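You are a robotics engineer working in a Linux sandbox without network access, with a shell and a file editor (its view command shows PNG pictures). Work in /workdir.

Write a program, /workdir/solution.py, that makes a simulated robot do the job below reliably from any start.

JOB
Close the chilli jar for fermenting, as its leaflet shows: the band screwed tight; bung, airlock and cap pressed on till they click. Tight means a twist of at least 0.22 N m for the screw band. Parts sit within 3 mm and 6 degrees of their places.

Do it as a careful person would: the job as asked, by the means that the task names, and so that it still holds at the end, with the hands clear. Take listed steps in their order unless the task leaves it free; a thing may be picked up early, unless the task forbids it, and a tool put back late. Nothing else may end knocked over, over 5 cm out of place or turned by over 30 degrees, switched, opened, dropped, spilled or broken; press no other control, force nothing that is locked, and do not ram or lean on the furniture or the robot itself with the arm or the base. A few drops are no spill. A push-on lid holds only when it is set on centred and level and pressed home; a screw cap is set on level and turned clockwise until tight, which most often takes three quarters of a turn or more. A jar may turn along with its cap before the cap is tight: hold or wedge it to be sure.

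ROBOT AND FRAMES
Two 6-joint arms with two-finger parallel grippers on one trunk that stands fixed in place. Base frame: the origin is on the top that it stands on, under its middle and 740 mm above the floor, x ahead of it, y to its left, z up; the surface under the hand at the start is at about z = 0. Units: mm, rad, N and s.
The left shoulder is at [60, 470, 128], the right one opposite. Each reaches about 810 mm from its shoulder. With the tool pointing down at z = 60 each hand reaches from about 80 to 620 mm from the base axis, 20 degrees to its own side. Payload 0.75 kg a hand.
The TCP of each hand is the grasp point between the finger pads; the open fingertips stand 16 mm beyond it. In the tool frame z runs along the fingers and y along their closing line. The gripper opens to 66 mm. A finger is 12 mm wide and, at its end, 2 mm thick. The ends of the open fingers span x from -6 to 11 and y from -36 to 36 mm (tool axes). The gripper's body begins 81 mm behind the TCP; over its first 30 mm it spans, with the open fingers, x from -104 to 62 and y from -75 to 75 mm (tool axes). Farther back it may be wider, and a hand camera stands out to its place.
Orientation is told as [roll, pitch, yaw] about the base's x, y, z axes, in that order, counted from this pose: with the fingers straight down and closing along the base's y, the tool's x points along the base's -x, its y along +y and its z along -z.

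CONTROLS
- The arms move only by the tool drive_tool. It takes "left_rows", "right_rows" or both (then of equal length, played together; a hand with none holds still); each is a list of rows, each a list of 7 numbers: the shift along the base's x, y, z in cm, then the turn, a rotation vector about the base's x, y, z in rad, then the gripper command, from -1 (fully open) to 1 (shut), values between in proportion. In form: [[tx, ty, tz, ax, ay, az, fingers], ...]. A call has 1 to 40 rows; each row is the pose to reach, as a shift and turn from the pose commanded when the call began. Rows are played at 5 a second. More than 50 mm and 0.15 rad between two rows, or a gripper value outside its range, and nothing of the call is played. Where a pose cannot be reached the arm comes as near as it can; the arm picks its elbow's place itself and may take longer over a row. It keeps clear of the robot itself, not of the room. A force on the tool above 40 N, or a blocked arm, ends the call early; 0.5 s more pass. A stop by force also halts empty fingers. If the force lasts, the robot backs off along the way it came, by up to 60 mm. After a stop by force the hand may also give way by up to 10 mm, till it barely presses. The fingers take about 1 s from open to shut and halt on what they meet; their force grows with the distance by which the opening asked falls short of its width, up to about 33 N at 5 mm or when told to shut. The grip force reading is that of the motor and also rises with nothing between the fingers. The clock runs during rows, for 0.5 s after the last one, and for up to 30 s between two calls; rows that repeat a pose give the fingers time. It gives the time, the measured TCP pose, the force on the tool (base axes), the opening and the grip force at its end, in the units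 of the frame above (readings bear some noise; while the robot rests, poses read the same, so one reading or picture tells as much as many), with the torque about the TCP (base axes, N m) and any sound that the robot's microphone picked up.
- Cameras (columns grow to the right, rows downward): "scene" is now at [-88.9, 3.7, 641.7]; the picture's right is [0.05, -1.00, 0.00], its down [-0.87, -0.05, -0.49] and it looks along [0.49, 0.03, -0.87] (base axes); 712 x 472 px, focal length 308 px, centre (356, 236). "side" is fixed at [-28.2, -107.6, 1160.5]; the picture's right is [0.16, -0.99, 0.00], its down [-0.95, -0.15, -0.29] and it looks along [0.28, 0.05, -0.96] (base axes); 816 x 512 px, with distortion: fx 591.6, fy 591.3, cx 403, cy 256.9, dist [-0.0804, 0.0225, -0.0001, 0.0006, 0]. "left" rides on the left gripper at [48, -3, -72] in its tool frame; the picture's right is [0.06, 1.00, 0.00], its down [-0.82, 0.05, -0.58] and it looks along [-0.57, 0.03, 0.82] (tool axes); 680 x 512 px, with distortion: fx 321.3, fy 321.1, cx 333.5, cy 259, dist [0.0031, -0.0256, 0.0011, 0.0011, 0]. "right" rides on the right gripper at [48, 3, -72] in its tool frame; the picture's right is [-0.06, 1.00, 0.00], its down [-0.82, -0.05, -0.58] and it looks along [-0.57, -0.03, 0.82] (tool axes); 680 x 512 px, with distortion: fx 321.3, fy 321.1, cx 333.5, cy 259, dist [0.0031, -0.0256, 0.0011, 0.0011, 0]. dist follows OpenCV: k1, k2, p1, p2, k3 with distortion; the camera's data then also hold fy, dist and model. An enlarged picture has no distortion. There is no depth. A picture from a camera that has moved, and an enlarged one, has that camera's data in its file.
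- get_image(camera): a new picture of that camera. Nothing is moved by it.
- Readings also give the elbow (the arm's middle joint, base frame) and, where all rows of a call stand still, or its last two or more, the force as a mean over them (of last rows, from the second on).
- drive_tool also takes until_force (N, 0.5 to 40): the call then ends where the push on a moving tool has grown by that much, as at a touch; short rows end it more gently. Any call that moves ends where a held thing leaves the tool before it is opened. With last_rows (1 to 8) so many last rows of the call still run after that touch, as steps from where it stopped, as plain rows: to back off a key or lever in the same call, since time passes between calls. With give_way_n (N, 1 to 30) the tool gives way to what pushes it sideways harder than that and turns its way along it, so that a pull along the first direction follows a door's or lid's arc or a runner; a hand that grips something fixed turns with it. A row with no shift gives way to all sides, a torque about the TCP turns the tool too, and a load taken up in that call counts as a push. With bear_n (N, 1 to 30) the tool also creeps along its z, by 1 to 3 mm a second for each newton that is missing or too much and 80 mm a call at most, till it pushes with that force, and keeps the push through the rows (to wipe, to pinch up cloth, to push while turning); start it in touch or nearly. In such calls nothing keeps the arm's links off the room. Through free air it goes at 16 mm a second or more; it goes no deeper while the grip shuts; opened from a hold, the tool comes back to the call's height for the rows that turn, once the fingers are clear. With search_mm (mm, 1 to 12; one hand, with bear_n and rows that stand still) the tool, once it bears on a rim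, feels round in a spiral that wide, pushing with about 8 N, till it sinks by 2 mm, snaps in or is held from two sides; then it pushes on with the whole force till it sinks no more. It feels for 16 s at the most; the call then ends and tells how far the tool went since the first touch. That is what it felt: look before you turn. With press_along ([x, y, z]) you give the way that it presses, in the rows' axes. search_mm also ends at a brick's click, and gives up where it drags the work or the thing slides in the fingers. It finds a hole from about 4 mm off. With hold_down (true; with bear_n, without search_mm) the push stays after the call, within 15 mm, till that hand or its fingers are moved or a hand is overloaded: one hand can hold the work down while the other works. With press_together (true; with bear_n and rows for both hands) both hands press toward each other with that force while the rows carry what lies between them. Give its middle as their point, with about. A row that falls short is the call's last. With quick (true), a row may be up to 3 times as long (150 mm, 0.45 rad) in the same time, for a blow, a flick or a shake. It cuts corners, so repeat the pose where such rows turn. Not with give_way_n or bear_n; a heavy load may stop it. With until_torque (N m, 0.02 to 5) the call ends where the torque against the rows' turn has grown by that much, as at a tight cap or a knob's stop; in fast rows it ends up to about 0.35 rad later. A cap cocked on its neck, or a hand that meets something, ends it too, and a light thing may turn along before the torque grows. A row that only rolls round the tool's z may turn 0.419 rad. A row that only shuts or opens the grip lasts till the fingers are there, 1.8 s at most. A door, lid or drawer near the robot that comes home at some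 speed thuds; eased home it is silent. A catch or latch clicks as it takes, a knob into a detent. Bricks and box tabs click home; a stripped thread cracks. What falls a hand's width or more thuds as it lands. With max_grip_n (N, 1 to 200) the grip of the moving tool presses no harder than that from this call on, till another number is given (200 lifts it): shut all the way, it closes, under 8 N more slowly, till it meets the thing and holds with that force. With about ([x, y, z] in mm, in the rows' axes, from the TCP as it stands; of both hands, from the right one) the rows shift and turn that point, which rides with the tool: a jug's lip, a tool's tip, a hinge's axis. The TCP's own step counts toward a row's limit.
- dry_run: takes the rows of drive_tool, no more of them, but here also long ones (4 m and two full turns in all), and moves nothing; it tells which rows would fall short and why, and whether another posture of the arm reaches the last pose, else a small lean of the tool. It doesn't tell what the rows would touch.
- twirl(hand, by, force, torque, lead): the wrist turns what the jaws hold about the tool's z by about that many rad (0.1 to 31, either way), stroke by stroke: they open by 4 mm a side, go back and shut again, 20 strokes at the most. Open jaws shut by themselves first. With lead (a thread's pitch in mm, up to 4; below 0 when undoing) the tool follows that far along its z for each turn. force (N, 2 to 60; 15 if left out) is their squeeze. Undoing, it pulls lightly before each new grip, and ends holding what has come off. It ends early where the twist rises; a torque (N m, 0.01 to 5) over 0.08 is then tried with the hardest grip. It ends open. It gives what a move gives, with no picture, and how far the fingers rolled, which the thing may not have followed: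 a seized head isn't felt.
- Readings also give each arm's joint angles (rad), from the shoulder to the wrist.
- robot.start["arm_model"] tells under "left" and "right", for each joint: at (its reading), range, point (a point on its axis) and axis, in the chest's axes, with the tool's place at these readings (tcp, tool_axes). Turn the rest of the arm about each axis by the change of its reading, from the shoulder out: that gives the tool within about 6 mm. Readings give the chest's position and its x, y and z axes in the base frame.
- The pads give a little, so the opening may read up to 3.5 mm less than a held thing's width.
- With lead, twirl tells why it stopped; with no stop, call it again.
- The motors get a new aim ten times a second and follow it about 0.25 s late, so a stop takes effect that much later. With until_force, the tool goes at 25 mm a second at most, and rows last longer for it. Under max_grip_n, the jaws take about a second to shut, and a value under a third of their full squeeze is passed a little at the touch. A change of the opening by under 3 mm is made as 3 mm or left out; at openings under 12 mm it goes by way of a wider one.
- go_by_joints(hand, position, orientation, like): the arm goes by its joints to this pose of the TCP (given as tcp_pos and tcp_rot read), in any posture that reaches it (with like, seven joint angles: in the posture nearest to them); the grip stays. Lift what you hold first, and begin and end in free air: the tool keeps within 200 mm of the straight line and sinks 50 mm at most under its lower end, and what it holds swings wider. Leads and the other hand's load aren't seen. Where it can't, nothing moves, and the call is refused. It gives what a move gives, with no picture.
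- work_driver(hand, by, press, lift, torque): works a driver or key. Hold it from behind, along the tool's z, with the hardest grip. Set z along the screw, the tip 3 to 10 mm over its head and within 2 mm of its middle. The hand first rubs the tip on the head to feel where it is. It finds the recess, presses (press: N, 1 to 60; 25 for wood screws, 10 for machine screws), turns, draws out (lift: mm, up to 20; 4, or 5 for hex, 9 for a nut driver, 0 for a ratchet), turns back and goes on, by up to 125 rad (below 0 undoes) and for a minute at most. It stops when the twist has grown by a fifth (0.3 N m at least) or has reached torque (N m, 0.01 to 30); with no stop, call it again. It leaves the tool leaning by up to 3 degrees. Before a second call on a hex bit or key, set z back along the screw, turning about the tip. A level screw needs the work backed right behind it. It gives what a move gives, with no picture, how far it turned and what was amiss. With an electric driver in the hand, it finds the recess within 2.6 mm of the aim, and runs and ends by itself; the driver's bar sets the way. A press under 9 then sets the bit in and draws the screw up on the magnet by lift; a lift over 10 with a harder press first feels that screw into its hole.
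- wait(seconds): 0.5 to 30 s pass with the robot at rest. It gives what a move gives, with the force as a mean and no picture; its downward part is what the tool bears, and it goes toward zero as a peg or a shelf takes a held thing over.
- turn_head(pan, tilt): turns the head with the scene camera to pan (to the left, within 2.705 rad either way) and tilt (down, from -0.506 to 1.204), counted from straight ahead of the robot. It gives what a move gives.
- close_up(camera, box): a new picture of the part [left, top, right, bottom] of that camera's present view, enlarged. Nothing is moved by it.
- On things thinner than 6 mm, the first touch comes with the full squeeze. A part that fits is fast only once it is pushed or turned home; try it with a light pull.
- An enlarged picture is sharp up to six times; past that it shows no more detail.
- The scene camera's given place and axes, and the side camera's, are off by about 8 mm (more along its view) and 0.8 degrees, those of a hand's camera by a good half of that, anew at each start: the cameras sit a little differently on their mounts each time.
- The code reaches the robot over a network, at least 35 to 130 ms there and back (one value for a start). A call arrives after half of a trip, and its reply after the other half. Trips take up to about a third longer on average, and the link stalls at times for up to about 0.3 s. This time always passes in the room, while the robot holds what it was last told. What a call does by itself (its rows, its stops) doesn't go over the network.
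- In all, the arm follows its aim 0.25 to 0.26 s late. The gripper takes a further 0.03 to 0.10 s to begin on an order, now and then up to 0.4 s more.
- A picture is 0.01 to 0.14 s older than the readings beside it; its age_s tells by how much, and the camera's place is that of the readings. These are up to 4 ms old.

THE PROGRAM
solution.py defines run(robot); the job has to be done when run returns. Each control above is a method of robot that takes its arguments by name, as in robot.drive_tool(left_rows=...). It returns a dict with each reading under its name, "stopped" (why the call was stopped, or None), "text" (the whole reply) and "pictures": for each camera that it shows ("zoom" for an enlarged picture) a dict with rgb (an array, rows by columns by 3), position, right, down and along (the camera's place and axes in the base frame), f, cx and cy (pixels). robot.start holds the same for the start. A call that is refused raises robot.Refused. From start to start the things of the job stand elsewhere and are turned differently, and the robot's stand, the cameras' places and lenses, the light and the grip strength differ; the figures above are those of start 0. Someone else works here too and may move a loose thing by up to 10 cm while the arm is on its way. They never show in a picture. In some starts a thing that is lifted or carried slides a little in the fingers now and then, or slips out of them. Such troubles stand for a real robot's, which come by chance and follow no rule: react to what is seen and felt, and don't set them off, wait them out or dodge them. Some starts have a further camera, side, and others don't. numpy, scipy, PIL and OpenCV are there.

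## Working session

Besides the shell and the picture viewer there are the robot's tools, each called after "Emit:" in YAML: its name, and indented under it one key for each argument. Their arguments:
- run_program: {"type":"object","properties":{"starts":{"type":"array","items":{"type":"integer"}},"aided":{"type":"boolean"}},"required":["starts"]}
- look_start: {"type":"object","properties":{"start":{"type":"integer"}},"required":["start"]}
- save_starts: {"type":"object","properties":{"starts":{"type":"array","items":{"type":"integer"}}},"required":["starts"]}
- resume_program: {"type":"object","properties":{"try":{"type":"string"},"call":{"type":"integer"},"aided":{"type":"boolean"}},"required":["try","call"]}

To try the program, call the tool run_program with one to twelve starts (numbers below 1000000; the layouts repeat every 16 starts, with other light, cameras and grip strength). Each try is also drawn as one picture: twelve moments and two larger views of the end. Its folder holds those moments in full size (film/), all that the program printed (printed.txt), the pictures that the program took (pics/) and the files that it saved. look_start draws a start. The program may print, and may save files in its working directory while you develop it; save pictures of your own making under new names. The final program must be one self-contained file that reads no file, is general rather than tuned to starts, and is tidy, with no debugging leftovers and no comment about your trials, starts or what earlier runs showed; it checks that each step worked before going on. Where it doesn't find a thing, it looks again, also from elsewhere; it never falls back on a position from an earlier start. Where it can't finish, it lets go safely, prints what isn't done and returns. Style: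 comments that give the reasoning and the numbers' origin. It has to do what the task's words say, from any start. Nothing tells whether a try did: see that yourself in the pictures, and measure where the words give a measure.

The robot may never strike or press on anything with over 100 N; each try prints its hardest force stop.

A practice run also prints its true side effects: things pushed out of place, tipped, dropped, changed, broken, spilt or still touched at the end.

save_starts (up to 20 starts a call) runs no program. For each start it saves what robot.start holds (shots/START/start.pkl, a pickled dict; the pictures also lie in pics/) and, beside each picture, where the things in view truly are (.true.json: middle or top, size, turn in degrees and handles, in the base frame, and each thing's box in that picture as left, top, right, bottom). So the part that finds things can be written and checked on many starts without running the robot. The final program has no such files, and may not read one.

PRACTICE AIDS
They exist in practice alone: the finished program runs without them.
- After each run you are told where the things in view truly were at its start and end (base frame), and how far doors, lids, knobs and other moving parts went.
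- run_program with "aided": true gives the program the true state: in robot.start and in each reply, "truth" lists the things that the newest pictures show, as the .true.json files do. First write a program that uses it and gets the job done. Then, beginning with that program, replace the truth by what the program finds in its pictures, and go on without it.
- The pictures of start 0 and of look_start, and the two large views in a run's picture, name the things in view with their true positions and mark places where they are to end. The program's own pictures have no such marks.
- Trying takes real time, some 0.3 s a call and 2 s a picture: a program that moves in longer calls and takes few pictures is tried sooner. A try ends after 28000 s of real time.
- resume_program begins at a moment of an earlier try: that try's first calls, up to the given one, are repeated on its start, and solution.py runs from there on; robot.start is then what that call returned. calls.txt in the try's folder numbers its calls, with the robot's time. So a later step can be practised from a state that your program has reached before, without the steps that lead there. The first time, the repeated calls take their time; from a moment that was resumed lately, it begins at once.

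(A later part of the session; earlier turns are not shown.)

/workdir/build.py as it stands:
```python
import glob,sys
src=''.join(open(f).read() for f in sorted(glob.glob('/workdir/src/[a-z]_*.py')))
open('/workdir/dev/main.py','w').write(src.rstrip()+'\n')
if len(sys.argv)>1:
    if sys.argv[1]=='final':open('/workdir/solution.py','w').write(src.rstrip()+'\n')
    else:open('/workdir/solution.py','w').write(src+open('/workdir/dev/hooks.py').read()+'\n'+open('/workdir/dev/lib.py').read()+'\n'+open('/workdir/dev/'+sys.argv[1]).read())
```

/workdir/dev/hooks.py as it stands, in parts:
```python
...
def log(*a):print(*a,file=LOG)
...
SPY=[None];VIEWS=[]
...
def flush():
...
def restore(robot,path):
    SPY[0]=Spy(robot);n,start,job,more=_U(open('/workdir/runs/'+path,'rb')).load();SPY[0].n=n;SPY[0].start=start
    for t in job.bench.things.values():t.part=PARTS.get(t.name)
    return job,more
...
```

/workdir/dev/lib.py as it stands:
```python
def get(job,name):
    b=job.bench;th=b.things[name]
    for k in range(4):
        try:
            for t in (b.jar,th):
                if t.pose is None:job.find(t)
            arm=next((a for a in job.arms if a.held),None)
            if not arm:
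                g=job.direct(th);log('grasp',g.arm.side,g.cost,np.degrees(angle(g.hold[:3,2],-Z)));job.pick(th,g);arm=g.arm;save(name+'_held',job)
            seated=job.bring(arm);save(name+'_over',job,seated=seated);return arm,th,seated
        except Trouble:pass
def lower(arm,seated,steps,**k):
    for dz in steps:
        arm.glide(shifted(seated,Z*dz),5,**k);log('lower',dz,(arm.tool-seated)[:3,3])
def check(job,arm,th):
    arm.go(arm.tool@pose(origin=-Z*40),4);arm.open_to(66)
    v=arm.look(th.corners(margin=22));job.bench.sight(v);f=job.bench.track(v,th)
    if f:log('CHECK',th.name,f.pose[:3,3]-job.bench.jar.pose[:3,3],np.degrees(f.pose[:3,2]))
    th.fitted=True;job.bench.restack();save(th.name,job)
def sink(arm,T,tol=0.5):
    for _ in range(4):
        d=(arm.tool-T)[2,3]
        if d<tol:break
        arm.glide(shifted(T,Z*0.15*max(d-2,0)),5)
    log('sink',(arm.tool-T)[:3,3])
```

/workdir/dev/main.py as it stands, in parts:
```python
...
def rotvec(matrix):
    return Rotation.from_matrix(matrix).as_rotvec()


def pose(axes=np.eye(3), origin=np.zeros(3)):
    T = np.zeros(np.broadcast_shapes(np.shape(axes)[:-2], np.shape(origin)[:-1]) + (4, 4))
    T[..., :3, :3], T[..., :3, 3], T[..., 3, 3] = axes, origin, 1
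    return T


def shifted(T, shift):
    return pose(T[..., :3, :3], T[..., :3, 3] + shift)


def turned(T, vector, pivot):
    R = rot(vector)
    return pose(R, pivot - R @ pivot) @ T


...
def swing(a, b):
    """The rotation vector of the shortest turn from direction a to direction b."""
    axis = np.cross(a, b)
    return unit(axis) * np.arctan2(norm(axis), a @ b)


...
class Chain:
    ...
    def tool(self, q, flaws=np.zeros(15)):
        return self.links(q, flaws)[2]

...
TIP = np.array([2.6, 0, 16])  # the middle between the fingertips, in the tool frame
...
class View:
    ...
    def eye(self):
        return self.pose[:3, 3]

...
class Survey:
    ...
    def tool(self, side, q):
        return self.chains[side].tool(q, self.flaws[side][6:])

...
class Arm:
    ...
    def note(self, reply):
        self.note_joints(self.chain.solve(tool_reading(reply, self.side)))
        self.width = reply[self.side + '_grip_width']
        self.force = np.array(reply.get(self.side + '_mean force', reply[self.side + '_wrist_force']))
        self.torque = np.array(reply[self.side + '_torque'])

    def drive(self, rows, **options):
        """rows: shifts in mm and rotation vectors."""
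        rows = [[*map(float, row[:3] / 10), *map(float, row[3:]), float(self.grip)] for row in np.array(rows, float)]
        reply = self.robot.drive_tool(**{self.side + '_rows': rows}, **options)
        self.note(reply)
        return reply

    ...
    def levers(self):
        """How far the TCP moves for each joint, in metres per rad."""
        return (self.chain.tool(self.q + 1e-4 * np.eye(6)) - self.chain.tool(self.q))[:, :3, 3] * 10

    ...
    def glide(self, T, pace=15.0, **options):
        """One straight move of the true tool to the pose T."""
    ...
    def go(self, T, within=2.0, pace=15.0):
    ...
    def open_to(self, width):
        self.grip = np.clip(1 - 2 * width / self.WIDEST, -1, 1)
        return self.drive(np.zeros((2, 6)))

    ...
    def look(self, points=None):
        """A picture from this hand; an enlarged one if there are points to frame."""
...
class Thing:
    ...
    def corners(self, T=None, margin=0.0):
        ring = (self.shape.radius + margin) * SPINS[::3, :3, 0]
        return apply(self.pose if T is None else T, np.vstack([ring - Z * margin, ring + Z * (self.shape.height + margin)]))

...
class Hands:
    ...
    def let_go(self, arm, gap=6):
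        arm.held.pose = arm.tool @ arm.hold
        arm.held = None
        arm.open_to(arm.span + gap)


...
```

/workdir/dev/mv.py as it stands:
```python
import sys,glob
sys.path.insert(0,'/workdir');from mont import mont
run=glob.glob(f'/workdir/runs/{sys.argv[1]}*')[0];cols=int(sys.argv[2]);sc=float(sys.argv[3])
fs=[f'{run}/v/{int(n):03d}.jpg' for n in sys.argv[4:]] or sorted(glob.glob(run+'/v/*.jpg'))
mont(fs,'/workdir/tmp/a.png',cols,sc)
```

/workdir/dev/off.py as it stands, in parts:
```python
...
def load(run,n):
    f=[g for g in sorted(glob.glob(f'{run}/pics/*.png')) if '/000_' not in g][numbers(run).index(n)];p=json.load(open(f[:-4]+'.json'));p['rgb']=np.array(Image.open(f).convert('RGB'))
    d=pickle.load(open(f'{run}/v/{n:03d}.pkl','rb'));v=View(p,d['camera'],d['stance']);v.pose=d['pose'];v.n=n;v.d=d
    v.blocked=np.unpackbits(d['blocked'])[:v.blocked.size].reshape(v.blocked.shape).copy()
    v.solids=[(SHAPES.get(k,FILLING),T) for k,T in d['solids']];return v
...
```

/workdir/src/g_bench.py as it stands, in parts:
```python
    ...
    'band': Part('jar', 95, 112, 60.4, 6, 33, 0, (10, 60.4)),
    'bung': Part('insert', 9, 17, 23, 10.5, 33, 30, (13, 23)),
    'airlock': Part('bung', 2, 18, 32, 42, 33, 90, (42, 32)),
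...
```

```bash
cd /workdir && cut -c1-200 runs/022_start0/log.txt;  python3 dev/mv.py 022_start0 4 0.55
```

```text
  #206 t272 l n8 [-0.81 -2.7  -4.14]  p [243.1, 139.5, 114.2] F [0.2, 0.3, 12.7] T [0.18, 0.17, 0.14] w 57.9 32.7
turn 9.34 [ 0.75 -0.61 -7.36] 0.14 [ 0.2  0.3 12.7]
  #207 t274 l n6 [ 5.64 -4.92 16.55]  p [243.2, 139.3, 114.3] F [0.4, -1.8, -2.6] T [0.36, 0.01, 0.03] w 57.9 32.8
  #208 t275 l n2 [0. 0. 0.]  p [243.0, 137.9, 114.5] F [0.8, -1.4, -3.9] T [0.11, -0.01, 0.07] w 65.9 0.0
  #209 t276 l n3 [-3.1   1.94 23.79]  p [241.8, 141.8, 134.6] F [0.9, 1.2, -4.7] T [-0.09, -0.01, -0.05] w 65.9 0.1
  #210 t277 l n2 [ 0.54 -1.91 -3.48]  p [242.7, 139.9, 139.3] F [-2.7, 8.1, -2.0] T [-0.11, 0.0, -0.05] w 65.9 0.0
  #211 t278 l n2 [-1.14  3.41 -6.18]  p [242.3, 139.0, 136.9] F [1.1, -1.6, 2.2] T [-0.08, -0.1, 0.11] w 65.9 0.1
  #212 t279 l n2 [1.59 3.42 6.36]  p [241.8, 141.8, 137.0] F [4.4, -7.8, -0.2] T [0.1, -0.02, -0.03] w 65.9 0.1
  #213 t280 l n2 [ 2.14 -5.95  4.06]  p [242.1, 138.8, 138.3] F [-1.6, -0.7, -3.8] T [0.14, -0.04, 0.04] w 65.9 0.1
  #214 t281 l n2 [0. 0. 0.]  p [242.1, 138.6, 138.6] F [-0.4, 0.4, -2.7] T [0.09, -0.01, 0.08] w 49.9 0.1
  #216 t283 l n6 [ -1.88   4.72 -20.39]  p [242.1, 139.8, 131.5] F [-1.1, 0.7, 9.1] T [0.08, 0.13, -0.15] w 49.9 0.1
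[-0.31 -0.37 -0.04]
CHECKPOINT ontop call 216
  #217 t284 l n2 [ -3.41   4.85 -10.16]  p [242.1, 139.8, 131.4] F [0.7, -2.0, 19.7] T [0.03, -0.03, 0.12] w 49.9 0.0
[-0.31 -0.37 -0.14]
  #218 t285 l n2 [ -3.46   4.57 -11.5 ]  p [242.1, 139.9, 131.3] F [0.1, -2.6, 32.5] T [-0.14, -0.12, 0.04] w 50.2 0.2
[-0.33 -0.31 -0.21]
  #220 t287 l n5 [ 0.91 -5.45  3.15]  p [242.2, 139.8, 131.3] F [-1.6, 4.6, 26.5] T [-0.07, -0.03, 0.18] w 49.9 0.4
turn 9.44 0.098 [-0.22 -0.39 -0.22] 0.18 [-1.6  4.6 26.5]
  #221 t288 l n5 [-1.1  -0.8   0.07]  p [242.3, 139.8, 131.2] F [-1.9, 5.2, 26.1] T [-0.2, -0.2, 0.13] w 49.9 0.3
turn 9.54 0.101 [-0.12 -0.38 -0.33] 0.13 [-1.9  5.2 26.1]
  #222 t290 l n5 [-0.72  2.79 -2.33]  p [242.4, 139.8, 131.2] F [0.6, -0.6, 29.3] T [-0.15, -0.04, 0.15] w 49.9 0.4
turn 9.64 0.102 [-0.02 -0.38 -0.33] 0.15 [ 0.6 -0.6 29.3]
  #223 t291 l n5 [-0.8   1.1  -0.16]  p [242.5, 139.9, 131.1] F [1.8, -2.5, 30.6] T [-0.09, -0.03, 0.2] w 49.9 0.3
turn 9.74 0.101 [ 0.08 -0.28 -0.43] 0.2 [ 1.8 -2.5 30.6]
  #224 t293 l n5 [0.07 0.24 0.14]  p [242.5, 139.9, 131.0] F [2.8, -3.5, 31.6] T [-0.08, 0.0, 0.17] w 49.9 0.0
turn 9.84 0.099 [ 0.08 -0.28 -0.53] 0.17 [ 2.8 -3.5 31.6]
  #225 t294 l n5 [-0.1   0.14 -0.14]  p [242.8, 139.9, 130.8] F [1.5, -3.9, 33.4] T [0.05, -0.04, 0.4] w 49.9 0.1
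turn 9.93 0.092 [ 0.38 -0.28 -0.73] 0.4 [ 1.5 -3.9 33.4]
  #226 t296 l n5 [-0.12  0.35 -0.11]  p [242.9, 139.7, 130.8] F [2.6, -5.2, 34.2] T [0.18, -0.05, 0.56] w 49.9 0.0
turn 10.02 0.087 [ 0.49 -0.48 -0.74] 0.56 [ 2.6 -5.2 34.2]
  #227 t298 l n5 [-0.28  0.54 -0.34]  p [242.7, 140.1, 130.8] F [1.6, -2.7, 31.0] T [-0.14, -0.01, 0.54] w 49.9 0.3
turn 10.11 0.085 [ 0.28 -0.08 -0.74] 0.54 [ 1.6 -2.7 31. ]
  #228 t299 l n5 [ 0.29 -0.92 -0.25]  p [242.7, 140.1, 130.8] F [0.0, -0.6, 29.3] T [-0.26, -0.03, 0.51] w 49.9 0.1
turn 10.19 0.081 [ 0.28 -0.08 -0.73] 0.51 [ 0.  -0.6 29.3]
  #229 t301 l n5 [ 0.07  0.2  -0.37]  p [242.7, 140.1, 130.8] F [-2.3, 4.3, 27.4] T [-0.39, -0.03, 0.44] w 49.9 0.6
turn 10.27 0.088 [ 0.28 -0.08 -0.73] 0.44 [-2.3  4.3 27.4]
  #231 t302 l n6 [ 11.6  -10.76  34.31]  p [243.6, 139.6, 131.5] F [1.3, -3.9, -2.0] T [0.04, 0.08, 0.02] w 49.9 0.0
-0.07539070900620004
  #232 t304 l n4 [-0.81  1.71 41.31]  p [244.0, 141.6, 169.6] F [0.4, -0.4, -4.1] T [-0.14, 0.01, -0.09] w 49.9 0.0
  #233 t305 l n2 [0. 0. 0.]  p [243.0, 141.2, 171.1] F [0.1, -2.6, -3.8] T [0.12, 0.0, 0.12] w 65.9 0.1
  v234 jar sup 0.54 sh 0.33 at [240.2 146.    0.5] ax [ 0.2 -0.  57.3] d [-0.5 -0.4  0.5]
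  v234 cap sup 0.71 sh 0.69 at [201.1  41.6   0.4] ax [ 0.2  1.  57.3] d [ 0.2 -0.2  0.1]
  v234 band sup 0.62 sh 0.85 at [240.  146.5  92.8] ax [ 0.1 -0.3 57.3] d [-0.7  0.3 -2.3]
CHECK band [-0.67  0.26 92.73] [ 0.06 -0.35 57.29]
CHECKPOINT band call 234
```

View /workdir/tmp/a.png

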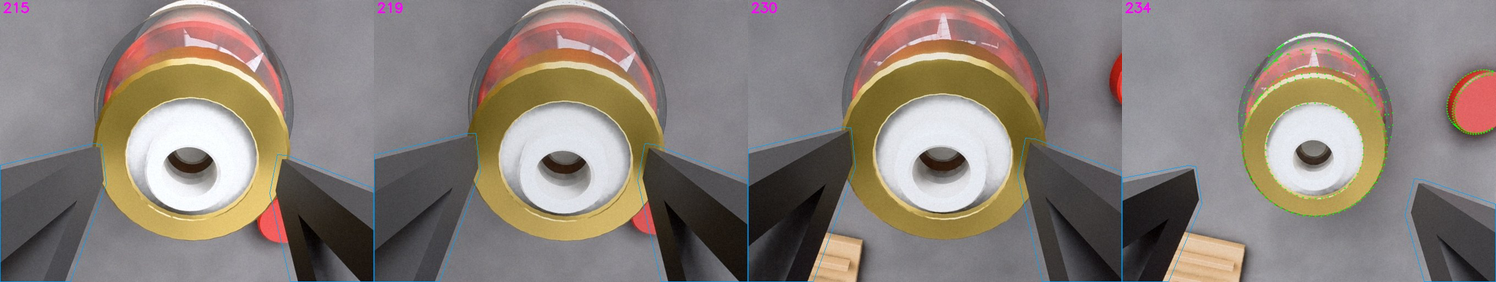

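```bash
cd /workdir
cat > dev/x6.py <<'EOF'
def press(arm,seated,forces,dz=-.4):
    for f in forces:
        T=seated.copy();T[2,3]=arm.tool[2,3]+dz
        r=arm.glide(T,4,push=-Z*f);log('press',f,(arm.tool-seated)[:3,3],arm.force)
        if 'click' in r['text']:log(r['text']);break
def run(robot):
    job,more=restore(robot,'022_start0/ck_band.pkl');b=job.bench
    try:
        arm,th,seated=get(job,'bung');arm.look(th.corners(arm.tool@arm.hold,12))
        for dz in (8,6,4,2,0):
            lower(arm,seated,(dz,),push=0*Z)
            if (arm.tool-seated)[2,3]>dz+1.5:break
        arm.look(th.corners(arm.tool@arm.hold,12))
        press(arm,seated,(5,9,13,17,21,25,29));arm.look(th.corners(arm.tool@arm.hold,12))
        arm.glide(arm.tool);job.let_go(arm,8);check(job,arm,th)
    except Exception:traceback.print_exc();log(traceback.format_exc())
    flush()
EOF
python3 build.py x6.py
```

```text
(no output)
```

Emit:
resume_program:
  try: "022_start0"
  call: 234

```text
start 0: the program ran to its end; ended at 339 s after 31 calls; force stops 0; side effects: fj bung is still touched; picture: runs/023_start0/film.png
truly, at the start (base frame, mm): chilli jar middle [244.0, 145.0, 53.0], turned 110.0 degrees; stoneware weight middle [338.0, 231.0, 11.0], turned -140.0 degrees; rubber seal middle [140.0, 297.0, 18.0], turned 55.0 degrees; lid insert middle [382.0, 151.0, 9.0], turned -54.0 degrees; airlock float middle [292.0, -2.0, 18.0], turned -159.0 degrees; screw band middle [383.0, 362.0, 10.0], turned -52.0 degrees; rubber bung middle [447.0, -39.0, 9.0], turned 165.0 degrees; airlock middle [201.0, -90.0, 16.0], turned -40.0 degrees; airlock cap middle [203.0, 41.0, 7.0], turned -119.0 degrees; oak stave middle [377.0, -425.0, 49.0], turned 180.0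 degrees; fermenting jar leaflet middle [614.0, 255.0, 133.0], turned -89.0 degrees; oak stave middle [377.0, -387.0, 49.0], turned 180.0 degrees; oak stave middle [423.0, -425.0, 49.0], turned 180.0 degrees; oak stave middle [377.0, -349.0, 49.0], turned 180.0 degrees; oak stave middle [423.0, -387.0, 49.0], turned 180.0 degrees; top hoop middle [255.0, -470.0, 7.0], turned 90.0 degrees
truly, at the end (base frame, mm): chilli jar middle [243.0, 145.0, 53.0], turned 84.0 degrees; stoneware weight middle [244.0, 145.0, 91.0], turned 105.0 degrees; lid insert middle [243.0, 145.0, 112.0], turned -51.0 degrees; airlock float middle [292.0, -2.0, 18.0], turned -159.0 degrees; screw band middle [243.0, 145.0, 105.0], turned 109.0 degrees; rubber bung middle [252.0, 130.0, 175.0], turned -60.0 degrees; airlock middle [201.0, -90.0, 16.0], turned -40.0 degrees; airlock cap middle [203.0, 41.0, 7.0], turned -119.0 degrees; airlock holder middle [370.0, -15.0, 13.0], turned -90.0 degrees; seal rest middle [140.0, 297.0, 8.0], turned 55.0 degrees; oak stave middle [377.0, -425.0, 49.0], turned 180.0 degrees; oak stave middle [377.0, -387.0, 49.0], turned 180.0 degrees; oak stave middle [423.0, -425.0, 49.0], turned 180.0 degrees; oak stave middle [377.0, -349.0, 49.0], turned 180.0 degrees; oak stave middle [423.0, -387.0, 49.0], turned 180.0 degrees; top hoop middle [255.0, -470.0, 7.0], turned 90.0 degrees
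Traceback (most recent call last):
  File "solution.py", line 1513, in run
    arm,th,seated=get(job,'bung');arm.look(th.corners(arm.tool@arm.hold,12))
    ^^^^^^^^^^^^^
TypeError: cannot unpack non-iterable NoneType object
```

```bash
cd /workdir && cut -c1-200 runs/023_start0/log.txt;  python3 dev/mv.py 023_start0 4 0.55
```

```text
grasp left 5.231632030438947 20.0
  #235 t306 l n2 [0. 0. 0.]  p [243.2, 141.2, 171.2] F [0.1, -2.8, -3.4] T [0.1, -0.04, 0.08] w 65.9 0.1
  #236 t308 l n7 [ 119.6  -130.31  -38.98]  p [361.3, 9.6, 133.0] F [-7.0, 12.2, -1.7] T [0.07, 0.14, -0.06] w 65.9 0.0
  #237 t310 l n5 [ 51.95 -45.28 -38.26]  p [413.1, -36.4, 92.7] F [-8.5, 15.5, -2.2] T [0.01, 0.08, -0.05] w 65.9 0.1
  v238 float sup 0.63 sh 1.00 at [288.8  -0.8  -1. ] ax [ 0.4 -0.  57.3] d [-1.3  0.5 -1. ]
  v238 bung sup 0.47 sh 1.01 at [446.2 -36.7  -0.4] ax [-0.3 -0.7 57.3] d [-0.4  0.1 -0. ]
  #239 t311 l n4 [ 14.53  -4.73 -36.09]  p [426.5, -41.6, 56.4] F [-9.0, 13.6, -0.3] T [0.02, 0.11, 0.16] w 65.9 0.0
  v240 bung sup 0.57 sh 1.01 at [446.4 -36.2   0.5] ax [-1.5  0.5 57.3] d [ 0.5 -0.2  0.6]
  v240 bung sup 0.26 sh 1.00 at [445.7 -36.1  14.8] ax [  0.5   1.1 -57.3] d [-0.2 -0.2 -3.5]
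  #241 t313 l n2 [0. 0. 0.]  p [427.5, -42.0, 56.8] F [-5.4, 8.5, 0.7] T [0.03, 0.16, 0.12] w 41.0 0.1
  #242 t314 l n2 [  3.29   2.38 -17.29]  p [430.6, -41.4, 41.7] F [-4.9, 6.2, 1.4] T [0.02, 0.12, 0.06] w 41.0 0.1
  #243 t315 l n2 [ 1.3  -0.22 13.77]  p [431.2, -40.3, 39.1] F [10.2, -19.5, -0.4] T [0.08, -0.03, 0.07] w 41.0 0.1
  #244 t316 l n2 [ 0.68 -1.1   9.07]  p [431.8, -41.2, 48.7] F [9.4, -16.0, -1.3] T [0.05, 0.12, 0.06] w 41.0 0.0
  #245 t317 l n2 [ -2.69  -0.38 -13.72]  p [431.4, -39.9, 48.3] F [1.1, -1.9, 0.7] T [-0.02, 0.05, -0.09] w 41.0 0.0
  #246 t318 l n2 [-0.9  -2.45 -3.31]  p [431.3, -39.5, 45.3] F [-8.4, 15.0, -1.0] T [-0.03, 0.0, -0.09] w 41.0 0.0
  #247 t319 l n2 [  7.71   0.83 -11.  ]  p [436.9, -42.6, 34.4] F [1.1, -2.3, 1.0] T [0.04, 0.06, 0.09] w 41.0 0.0
  #248 t320 l n2 [-8.03 -0.05  5.08]  p [434.7, -38.7, 29.1] F [10.1, -15.1, -1.1] T [-0.06, -0.06, 0.07] w 41.0 0.2
  #249 t321 l n2 [ 1.7  -5.44 10.73]  p [434.6, -40.8, 33.5] F [-0.1, 0.3, -2.9] T [0.11, -0.01, 0.08] w 41.0 0.1
  #250 t322 l n2 [  6.48   2.19 -15.27]  p [436.5, -44.7, 34.2] F [-8.5, 13.5, -0.2] T [0.01, -0.02, 0.05] w 41.0 0.0
  #251 t323 l n2 [-0.05  3.34 -5.83]  p [436.5, -41.4, 28.1] F [-9.9, 13.7, -0.2] T [0.04, -0.02, 0.08] w 41.0 0.1
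  #252 t324 l n2 [-3.61 -2.78  6.59]  p [438.1, -41.5, 26.5] F [9.1, -14.5, 0.0] T [0.05, 0.13, 0.03] w 41.0 0.0
  #253 t325 l n2 [-0.69 -2.76  7.14]  p [437.1, -40.5, 28.4] F [-2.3, 5.1, -3.8] T [0.0, -0.1, -0.08] w 41.0 0.0
  #254 t326 l n2 [ 0.05 -2.39 -0.41]  p [437.0, -43.6, 29.0] F [-0.9, 0.7, -3.5] T [-0.03, -0.06, 0.05] w 41.0 0.0
  #255 t327 l n4 [0. 0. 0.] {'max_grip_n': 33} p [436.4, -43.7, 29.9] F [-2.9, 5.8, 0.2] T [-0.03, -0.08, 0.03] w 13.4 32.6
  #256 t329 l n4 [-0.71  0.94 37.47]  p [436.7, -44.2, 63.4] F [1.8, -5.1, -2.3] T [0.02, 0.0, 0.05] w 13.4 33.0
CHECKPOINT bung_held call 256
  #257 t334 l n21 [-162.01  144.52  102.27]  p [276.3, 94.0, 181.7] F [8.0, -12.5, 1.9] T [-0.05, -0.09, -0.09] w 13.4 33.2
  #258 t335 l n4 [-21.47  24.38   8.63]  p [255.1, 118.5, 192.5] F [6.6, -11.3, 3.3] T [0.03, 0.15, -0.1] w 13.4 33.0
  v259 bung sup 0.13 sh 0.63 at [252.9 133.  167.8] ax [-0.2  0.1 57.3] d [1.2 0.2 0.6]
TROUBLE the bung is not seen in the fingers
  #260 t336 l n3 [ 2.29 -2.87 -4.51]  p [255.5, 117.3, 191.9] F [0.2, 1.7, -0.3] T [0.1, -0.01, -0.07] w 13.4 32.7
  v261 bung sup 0.16 sh 0.55 at [252.4 132.2 167.7] ax [ 1.4  1.5 57.3] d [-0.2  1.5  0.6]
TROUBLE the bung is not seen in the fingers
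  #262 t338 l n3 [ 0.47  0.5  -0.71]  p [254.8, 117.9, 192.1] F [-2.6, 3.7, -0.6] T [0.08, -0.03, 0.1] w 13.4 33.2
  v263 bung sup 0.16 sh 0.60 at [251.9 133.6 167.4] ax [ 1.3  1.1 57.3] d [0.6 1.2 0.2]
TROUBLE the bung is not seen in the fingers
  #264 t339 l n3 [ 1.25 -0.51 -1.1 ]  p [255.1, 117.9, 191.7] F [-4.9, 9.0, -2.8] T [-0.03, -0.01, -0.08] w 13.4 32.9
  v265 bung sup 0.20 sh 0.63 at [252.2 132.2 167.3] ax [ 1.9  0.1 57.3] d [0.7 0.1 0.8]
TROUBLE the bung is not seen in the fingers
Traceback (most recent call last):
  File "solution.py", line 1513, in run
    arm,th,seated=get(job,'bung');arm.look(th.corners(arm.tool@arm.hold,12))
    ^^^^^^^^^^^^^
TypeError: cannot unpack non-iterable NoneType object
```

View /workdir/tmp/a.png

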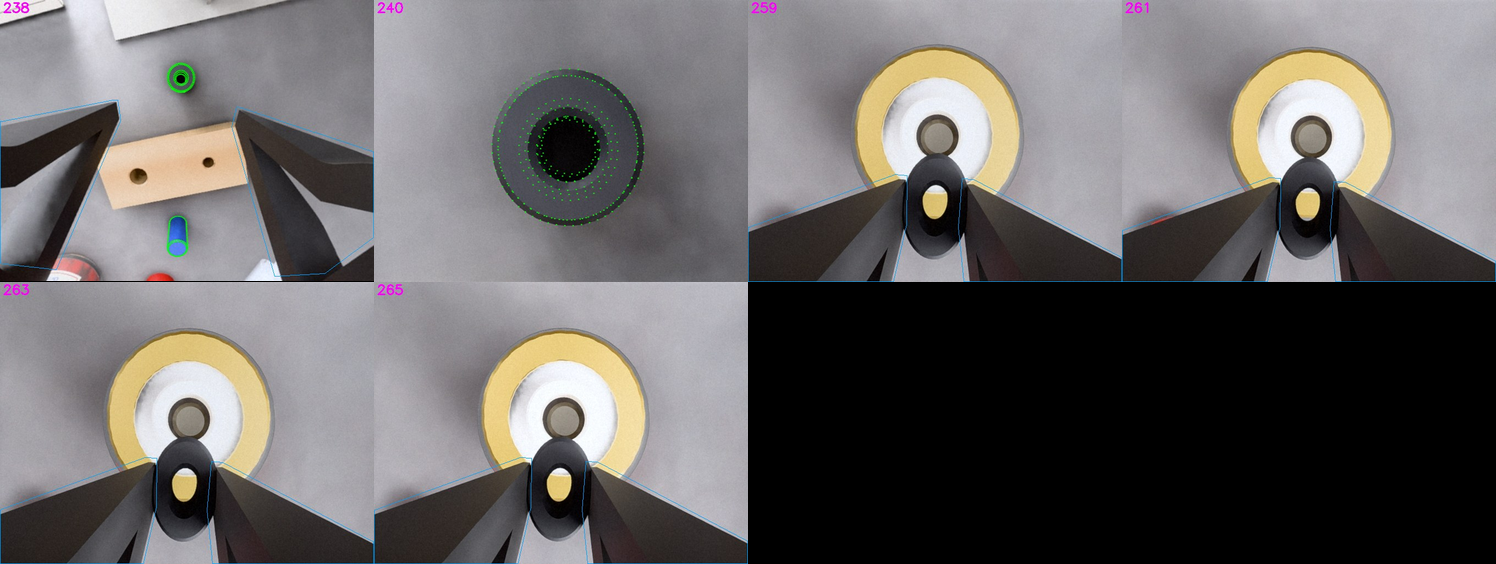

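```bash
cd /workdir
sed -i "s/Part('insert', 9, 17, 23, 10.5, 33, 30/Part('insert', 9, 17, 23, 10.5, 6, 30/" src/g_bench.py
cat > dev/x6.py <<'EOF'
def press(arm,seated,forces,dz=-.4):
    for f in forces:
        T=seated.copy();T[2,3]=arm.tool[2,3]+dz
        r=arm.glide(T,4,push=-Z*f);log('press',f,(arm.tool-seated)[:3,3],arm.force)
        if 'click' in r['text']:log(r['text']);break
def ontop(job,arm,th,w,forces):
    U=arm.tool;U=turned(U,swing(U[:3,2],-Z),U[:3,3]);U[:3,3]=th.pose[:3,3]+Z*th.shape.height-U[:3,:3]@TIP
    arm.go(shifted(U,Z*14),2);arm.open_to(w);arm.go(shifted(U,Z*9),1.2);arm.look(th.corners(margin=10))
    for dz in (6,3,0):
        lower(arm,U,(dz,),push=-Z*2)
        if (arm.tool-U)[2,3]>dz+1.5:break
    press(arm,U,forces);arm.look(th.corners(margin=10));arm.glide(arm.tool)
def run(robot):
    job,more=restore(robot,'022_start0/ck_band.pkl');b=job.bench
    try:
        arm,th,seated=get(job,'bung');arm.look(th.corners(arm.tool@arm.hold,12))
        for dz in (8,6,4,2,0):
            lower(arm,seated,(dz,),push=0*Z)
            if (arm.tool-seated)[2,3]>dz+1.5:break
        arm.look(th.corners(arm.tool@arm.hold,12))
        arm.glide(arm.tool);job.let_go(arm,8);check(job,arm,th)
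        ontop(job,arm,th,15,(5,9,13,17,21,25,29));check(job,arm,th)
    except Exception:traceback.print_exc();log(traceback.format_exc())
    flush()
EOF
python3 build.py x6.py
```

```text
(no output)
```

Emit:
resume_program:
  try: "022_start0"
  call: 234

```text
start 0: the program ran to its end; ended at 361 s after 52 calls; force stops 0; side effects: fj bung is still touched; picture: runs/024_start0/film.png
truly, at the start (base frame, mm): chilli jar middle [244.0, 145.0, 53.0], turned 110.0 degrees; stoneware weight middle [338.0, 231.0, 11.0], turned -140.0 degrees; rubber seal middle [140.0, 297.0, 18.0], turned 55.0 degrees; lid insert middle [382.0, 151.0, 9.0], turned -54.0 degrees; airlock float middle [292.0, -2.0, 18.0], turned -159.0 degrees; screw band middle [383.0, 362.0, 10.0], turned -52.0 degrees; rubber bung middle [447.0, -39.0, 9.0], turned 165.0 degrees; airlock middle [201.0, -90.0, 16.0], turned -40.0 degrees; airlock cap middle [203.0, 41.0, 7.0], turned -119.0 degrees; oak stave middle [377.0, -425.0, 49.0], turned 180.0 degrees; fermenting jar leaflet middle [614.0, 255.0, 133.0], turned -89.0 degrees; oak stave middle [377.0, -387.0, 49.0], turned 180.0 degrees; oak stave middle [423.0, -425.0, 49.0], turned 180.0 degrees; oak stave middle [377.0, -349.0, 49.0], turned 180.0 degrees; oak stave middle [423.0, -387.0, 49.0], turned 180.0 degrees; top hoop middle [255.0, -470.0, 7.0], turned 90.0 degrees
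truly, at the end (base frame, mm): chilli jar middle [243.0, 145.0, 53.0], turned 84.0 degrees; lid insert middle [243.0, 145.0, 112.0], turned -51.0 degrees; airlock float middle [292.0, -2.0, 18.0], turned -159.0 degrees; screw band middle [243.0, 145.0, 105.0], turned 109.0 degrees; rubber bung middle [302.0, 470.0, 297.0], turned 0.0 degrees; airlock middle [201.0, -90.0, 16.0], turned -40.0 degrees; airlock cap middle [203.0, 41.0, 7.0], turned -119.0 degrees; oak stave middle [377.0, -425.0, 49.0], turned 180.0 degrees; oak stave middle [377.0, -387.0, 49.0], turned 180.0 degrees; oak stave middle [423.0, -425.0, 49.0], turned 180.0 degrees; oak stave middle [377.0, -349.0, 49.0], turned 180.0 degrees; oak stave middle [423.0, -387.0, 49.0], turned 180.0 degrees; top hoop middle [255.0, -470.0, 7.0], turned 90.0 degrees; oak stave middle [423.0, -349.0, 49.0], turned 180.0 degrees; stave holder middle [400.0, -425.0, 10.0], turned -90.0 degrees; wing nut middle [260.0, -355.0, 11.0], turned -180.0 degrees
Traceback (most recent call last):
  File "solution.py", line 1520, in run
    arm,th,seated=get(job,'bung');arm.look(th.corners(arm.tool@arm.hold,12))
                  ~~~^^^^^^^^^^^^
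  File "solution.py", line 1484, in get
    if t.pose is None:job.find(t)
                      ~~~~~~~~^^^
  File "solution.py", line 1224, in find
    for views, reach in searches():
                        ~~~~~~~~^^
  File "solution.py", line 1221, in searches
    arm = self.look_down(np.r_[spot, 0])
  File "solution.py", line 1194, in look_down
    self.use(arm)
    ~~~~~~~~^^^^^
  File "solution.py", line 1148, in use
    self.calibrate(arm)
    ~~~~~~~~~~~~~~^^^^^
  File "solution.py", line 1155, in calibrate
    aim = np.r_[(near.mean(0) + self.bench.jar.middle[:2]) / 2, 0]
                                ^^^^^^^^^^^^^^^^^^^^^
  File "solution.py", line 914, in middle
    return apply(self.pose, self.shape.middle[None])[0]
           ~~~~~^^^^^^^^^^^^^^^^^^^^^^^^^^^^^^^^^^^^
  File "solution.py", line 51, in apply
    return points @ np.swapaxes(T[..., :3, :3], -1, -2) + T[..., None, :3, 3]
                                ~^^^^^^^^^^^^^
TypeError: 'NoneType' object is not subscriptable
```

```bash
cd /workdir && cut -c1-200 runs/024_start0/log.txt | tail -n +20;  python3 dev/mv.py 024_start0 4 0.55
```

```text
  v249 float sup 0.64 sh 1.00 at [288.9  -0.4  -0.9] ax [ 0.6 -0.1 57.3] d [-2.4  0.3 -0.7]
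  v249 bung sup 0.50 sh 0.99 at [445.7 -36.6   0. ] ax [ 0.4  0.1 57.3] d [-1.  -0.3  0.4]
  #250 t322 l n4 [ 19.16  -6.95 -32.68]  p [426.8, -44.5, 68.4] F [0.6, -0.3, 2.0] T [0.15, 0.07, 0.0] w 65.9 0.1
  #251 t323 l n2 [ -2.12   8.14 -17.51]  p [425.0, -38.2, 53.6] F [-3.6, 5.0, 1.7] T [-0.07, 0.0, -0.01] w 65.9 0.0
  #252 t324 l n2 [ 2.89 -5.1   8.44]  p [427.0, -39.7, 54.4] F [-8.4, 12.4, -0.5] T [0.06, -0.01, 0.09] w 65.9 0.0
  #253 t326 l n2 [-1.46 -0.37 10.02]  p [425.9, -40.7, 58.5] F [-5.4, 8.5, -3.6] T [-0.01, -0.1, -0.02] w 65.9 0.0
  v254 bung sup 0.62 sh 1.00 at [445.7 -36.4   0.1] ax [ 0.2  0.1 57.3] d [0.  0.  0.2]
  v254 bung sup 0.29 sh 1.00 at [445.6 -36.5  14.3] ax [  0.2   1.  -57.3] d [-0.3 -0.3 -3.7]
  #255 t327 l n2 [0. 0. 0.]  p [426.6, -40.9, 63.2] F [-3.6, 6.1, -1.1] T [-0.04, 0.01, 0.0] w 41.0 0.1
  #256 t329 l n3 [  6.11   2.23 -25.79]  p [434.1, -41.3, 49.5] F [1.4, -2.3, 3.5] T [0.08, 0.07, -0.01] w 41.0 0.0
  #257 t330 l n2 [-9.03 -2.27 -5.51]  p [430.3, -36.9, 40.9] F [-4.1, 8.0, 0.3] T [-0.05, -0.09, 0.01] w 41.0 0.1
  #258 t330 l n2 [ 3.62 -7.95 20.22]  p [432.1, -42.6, 46.1] F [-4.0, 7.0, -3.7] T [-0.01, -0.02, -0.04] w 41.0 0.1
  #259 t331 l n2 [-2.81  5.8  -7.6 ]  p [428.7, -38.9, 41.7] F [1.3, 0.0, -2.2] T [-0.06, -0.11, 0.0] w 41.0 0.0
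  #260 t333 l n2 [ 4.59 -4.83  8.74]  p [431.9, -42.8, 45.6] F [3.4, -4.4, -3.0] T [0.02, 0.08, 0.02] w 41.0 0.0
  #261 t334 l n2 [  4.88   4.17 -22.43]  p [433.0, -44.1, 38.8] F [-5.8, 7.3, 1.1] T [0.1, 0.04, -0.06] w 41.0 0.1
  #262 t334 l n2 [ 0.93  3.21 -4.98]  p [434.4, -41.0, 34.4] F [-5.5, 7.5, 1.6] T [-0.05, -0.02, 0.06] w 41.0 0.1
  #263 t336 l n2 [ 2.33 -2.15 -5.6 ]  p [438.3, -43.0, 26.1] F [4.1, -7.7, 1.5] T [0.09, -0.05, 0.1] w 41.0 0.0
  #264 t336 l n2 [-7.4   0.01  7.75]  p [435.3, -36.9, 18.8] F [3.9, -6.8, -2.6] T [-0.09, 0.02, -0.05] w 41.0 0.0
  #265 t337 l n2 [ 2.24 -9.05 15.31]  p [436.7, -44.6, 30.2] F [4.9, -6.1, -3.5] T [0.13, -0.01, -0.05] w 41.0 0.0
  #266 t338 l n2 [  2.11   7.08 -12.95]  p [435.1, -43.0, 29.9] F [7.5, -12.6, 0.0] T [-0.03, 0.07, 0.1] w 41.0 0.0
  #267 t339 l n2 [ 1.78  1.11 -1.21]  p [434.9, -42.1, 28.6] F [0.9, -2.8, -0.4] T [-0.16, 0.02, 0.05] w 41.0 0.0
  #268 t343 l n4 [0. 0. 0.] {'max_grip_n': 6} p [435.5, -41.0, 30.2] F [-3.6, 5.8, 0.2] T [-0.14, 0.01, 0.11] w 18.9 6.9
  #269 t344 l n4 [-0.09  0.77 46.26]  p [435.9, -39.9, 61.6] F [0.3, 0.2, -5.4] T [-0.1, -0.11, 0.04] w 18.9 6.6
CHECKPOINT bung_held call 269
  #270 t349 l n21 [-165.05  138.33  103.75]  p [278.9, 94.5, 183.7] F [8.4, -11.6, 2.2] T [-0.06, -0.08, -0.07] w 18.9 7.2
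  #271 t350 l n4 [-24.04  23.88   6.45]  p [254.5, 117.9, 191.5] F [6.7, -11.1, 3.0] T [-0.02, -0.08, -0.06] w 18.9 6.2
  v272 bung sup 0.31 sh 0.79 at [248.9 133.5 164.7] ax [-0.7  0.1 57.3] d [ 0.6  0.3 -1.2]
  v272 insert sup 0.25 sh 0.44 at [240.3 146.8 104.7] ax [ 0.2 -0.2 57.3] d [-0.2  0.7  0.6]
TROUBLE the jar is not where it was
  #273 t353 l n11 [ 83.53 281.93 106.85]  p [336.3, 399.6, 306.1] F [7.0, -2.9, 4.7] T [0.0, 0.02, 0.07] w 18.9 7.1
  #274 t355 l n5 [-31.63  70.1   12.26]  p [305.4, 470.7, 320.0] F [6.6, -1.6, 6.1] T [0.06, 0.07, 0.08] w 18.9 7.2
  v277 jar sup 0.50 sh 0.46 at [239.7 145.5   2.3] ax [-0.3 -0.1 57.3] d [ 0.8  0.3 -3.6]
  v277 jar sup 0.10 sh 0.98 at [160.9  41.8 -16.8] ax [ 0.7  0.2 57.3] d [ 2.8  5.2 -1.9]
  v277 jar sup 0.50 sh 0.46 at [240.2 145.7   1.1] ax [-0.2 -0.1 57.3] d [-1.4  0.  -0.2]
  v277 jar sup 0.28 sh 0.79 at [226.7 138.5  17.4] ax [ 0.4  0.2 57.3] d [5.7 2.5 0.8]
  v277 jar sup 0.49 sh 0.46 at [239.1 145.2   3.7] ax [-0.3 -0.1 57.3] d [ 4.1  2.5 -8.1]
  v280 jar sup 0.50 sh 0.46 at [239.7 145.5   2.4] ax [-0.2 -0.1 57.3] d [ 0.9 -0.1 -3.4]
  v280 jar sup 0.11 sh 0.98 at [160.4  41.6 -16.2] ax [ 0.5  0.3 57.3] d [ 2.6  4.  -1.2]
  v280 jar sup 0.49 sh 0.46 at [240.5 145.8   0.7] ax [-0.2 -0.  57.3] d [-1.7 -0.1 -0.8]
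  v280 jar sup 0.22 sh 0.83 at [202.4 132.1   5.4] ax [ 0.2  0.  57.3] d [ 2.1  0.2 -0.5]
  v280 jar sup 0.49 sh 0.46 at [238.9 145.2   4.2] ax [-0.3 -0.1 57.3] d [ 3.7  2.1 -7.7]
  v282 jar sup 0.18 sh 0.65 at [ 219.6 -402.   -10.7] ax [-0.7  0.2 57.3] d [ 0.8  3.5 -1.3]
  v282 jar sup 0.18 sh 0.64 at [ 211.5 -392.5    3.9] ax [-0.7  0.2 57.3] d [ 2.8  2.7 -3.4]
  v282 jar sup 0.16 sh 0.66 at [ 204.5 -399.1   -9.2] ax [ 0.2  0.5 57.3] d [-0.8  1.2  0.6]
  v282 jar sup 0.12 sh 0.98 at [161.   41.9 -16. ] ax [ 0.6  0.1 57.3] d [ 3.   6.3 -0.9]
  v283 jar sup 0.51 sh 0.46 at [239.9 145.6   1.9] ax [-0.2 -0.1 57.3] d [ 1.1 -0.4 -4. ]
  v283 jar sup 0.45 sh 0.08 at [572.8 135.1   3.7] ax [-0.1  0.1 57.3] d [ 1.5 -0.4 -0.3]
  v283 jar sup 0.51 sh 0.46 at [240.2 145.7   1.1] ax [-0.2 -0.1 57.3] d [0.2 0.3 0.7]
  v283 jar sup 0.20 sh 0.67 at [181.3 123.5  -5.5] ax [ 0.3  0.2 57.3] d [-0.7  1.8 -1.5]
  v283 jar sup 0.50 sh 0.46 at [239.3 145.3   3.2] ax [-0.2 -0.1 57.3] d [ 4.2  2.1 -8.7]
  v284 jar sup 0.19 sh 0.28 at [549.1 407.7  -8.5] ax [ 0.1  0.1 57.3] d [ 0.9 -2.2 -1.4]
  v284 jar sup 0.19 sh 0.28 at [551.7 409.3 -11.1] ax [ 0.   0.1 57.3] d [ 0.9 -4.4 -2.3]
  v284 jar sup 0.50 sh 0.15 at [242.9 147.   -3.2] ax [-0.1 -0.  57.3] d [ 0.3  0.1 -0.2]
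  v284 jar sup 0.42 sh 0.23 at [236.1 143.6   9.3] ax [-0.2 -0.2 57.3] d [-1.3 -6.2 -2.8]
  v285 jar sup 0.28 sh 0.15 at [170.9  55.7 -10.8] ax [ 0.2 -0.1 57.3] d [4.5 1.2 2. ]
  #286 t360 r n2 [0. 0. 0.]  p [300.1, -471.1, 323.9] F [-0.1, -0.9, -0.1] T [-0.01, -0.01, 0.01] w 65.9 0.1
Traceback (most recent call last):
  File "solution.py", line 1520, in run
    arm,th,seated=get(job,'bung');arm.look(th.corners(arm.tool@arm.hold,12))
                  ~~~^^^^^^^^^^^^
  File "solution.py", line 1484, in get
    if t.pose is None:job.find(t)
                      ~~~~~~~~^^^
  File "solution.py", line 1224, in find
    for views, reach in searches():
                        ~~~~~~~~^^
  File "solution.py", line 1221, in searches
    arm = self.look_down(np.r_[spot, 0])
  File "solution.py", line 1194, in look_down
    self.use(arm)
    ~~~~~~~~^^^^^
  File "solution.py", line 1148, in use
    self.calibrate(arm)
    ~~~~~~~~~~~~~~^^^^^
  File "solution.py", line 1155, in calibrate
    aim = np.r_[(near.mean(0) + self.bench.jar.middle[:2]) / 2, 0]
                                ^^^^^^^^^^^^^^^^^^^^^
  File "solution.py", line 914, in middle
    return apply(self.pose, self.shape.middle[None])[0]
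           ~~~~~^^^^^^^^^^^^^^^^^^^^^^^^^^^^^^^^^^^^
  File "solution.py", line 51, in apply
    return points @ np.swapaxes(T[..., :3, :3], -1, -2) + T[..., None, :3, 3]
                                ~^^^^^^^^^^^^^
TypeError: 'NoneType' object is not subscriptable
```

View /workdir/tmp/a.png

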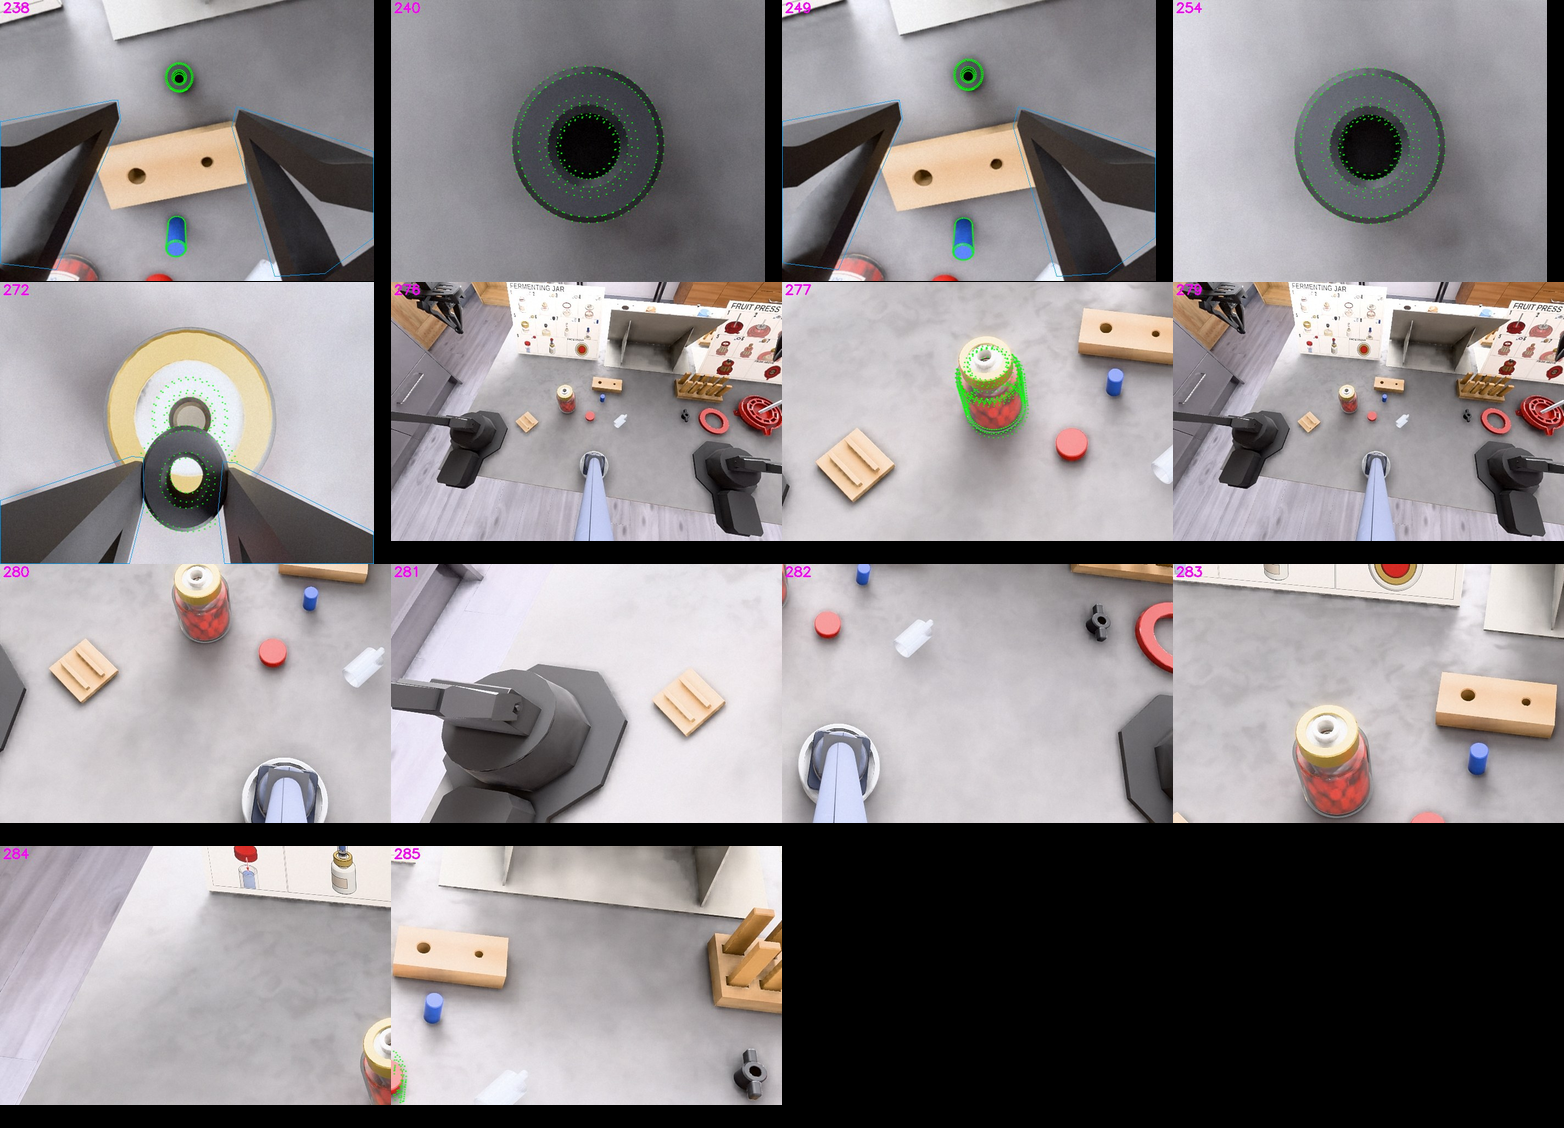

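```bash
cd /workdir
cat > dev/x7.py <<'EOF'
def run(robot):
    job,more=restore(robot,'024_start0/ck_bung_held.pkl');b=job.bench;arm=job.arms[0];R=SPY[0]
    D=[]
    def step(dq,n=2,waits=(),tag=''):
        global AIM
        new=AIM+dq;A,B=arm.chain.tool(AIM),arm.chain.tool(new);AIM=new
        r=arm.drive([np.r_[B[:3,3]-A[:3,3],rotvec(B[:3,:3]@A[:3,:3].T)]]*n)
        out=[(r['time'],arm.q.copy(),arm.force.copy(),arm.torque.copy())]
        for w in waits:
            r=R.wait(seconds=w);arm.note(r);out.append((r['time'],arm.q.copy(),arm.force.copy(),arm.torque.copy()))
        D.append((tag,AIM.copy(),dq,out,arm.levers()))
    global AIM
    try:
        arm.go(shifted(arm.tool,Z*40),5)
        AIM=arm.q+arm.lead-arm.DROOP
        for j in (1,2,0):
            e=np.eye(6)[j]/1000
            for s,n in ((-1,7),(1,11),(-1,9)):
                for k in range(n):step(e*s*5,waits=(.5,1.5) if k%3==2 else (),tag=f'j{j}')
            for s in (1,-1,1,-1):step(e*s*35,waits=(.5,.5,1.5),tag=f'J{j}')
            step(e*25,tag='x')
    except Exception:traceback.print_exc();log(traceback.format_exc())
    pickle.dump(D,open('D.pkl','wb'))
EOF
python3 build.py x7.py
cat > dev/s1.py <<'EOF'
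import pickle,sys,numpy as np
np.set_printoptions(precision=1,suppress=True,linewidth=200)
D=pickle.load(open(sys.argv[1],'rb'));K=np.array([43,265,227,10,37,10.4])
print(D[0][3][0][1].round(2).tolist())
for tag,aim,dq,out,L in D:
    if tag=='x':continue
    j=int(tag[1]);print(tag,'%+3.0f'%(dq[j]*1000),'aim-q',np.array([(aim-o[1])[j]*1000 for o in out]),'F/K',np.array([-(L@o[2])[j]/K[j]*1000 for o in out]),'others',((aim-out[-1][1])*1000)[:3])
EOF
```

```text
(no output)
```

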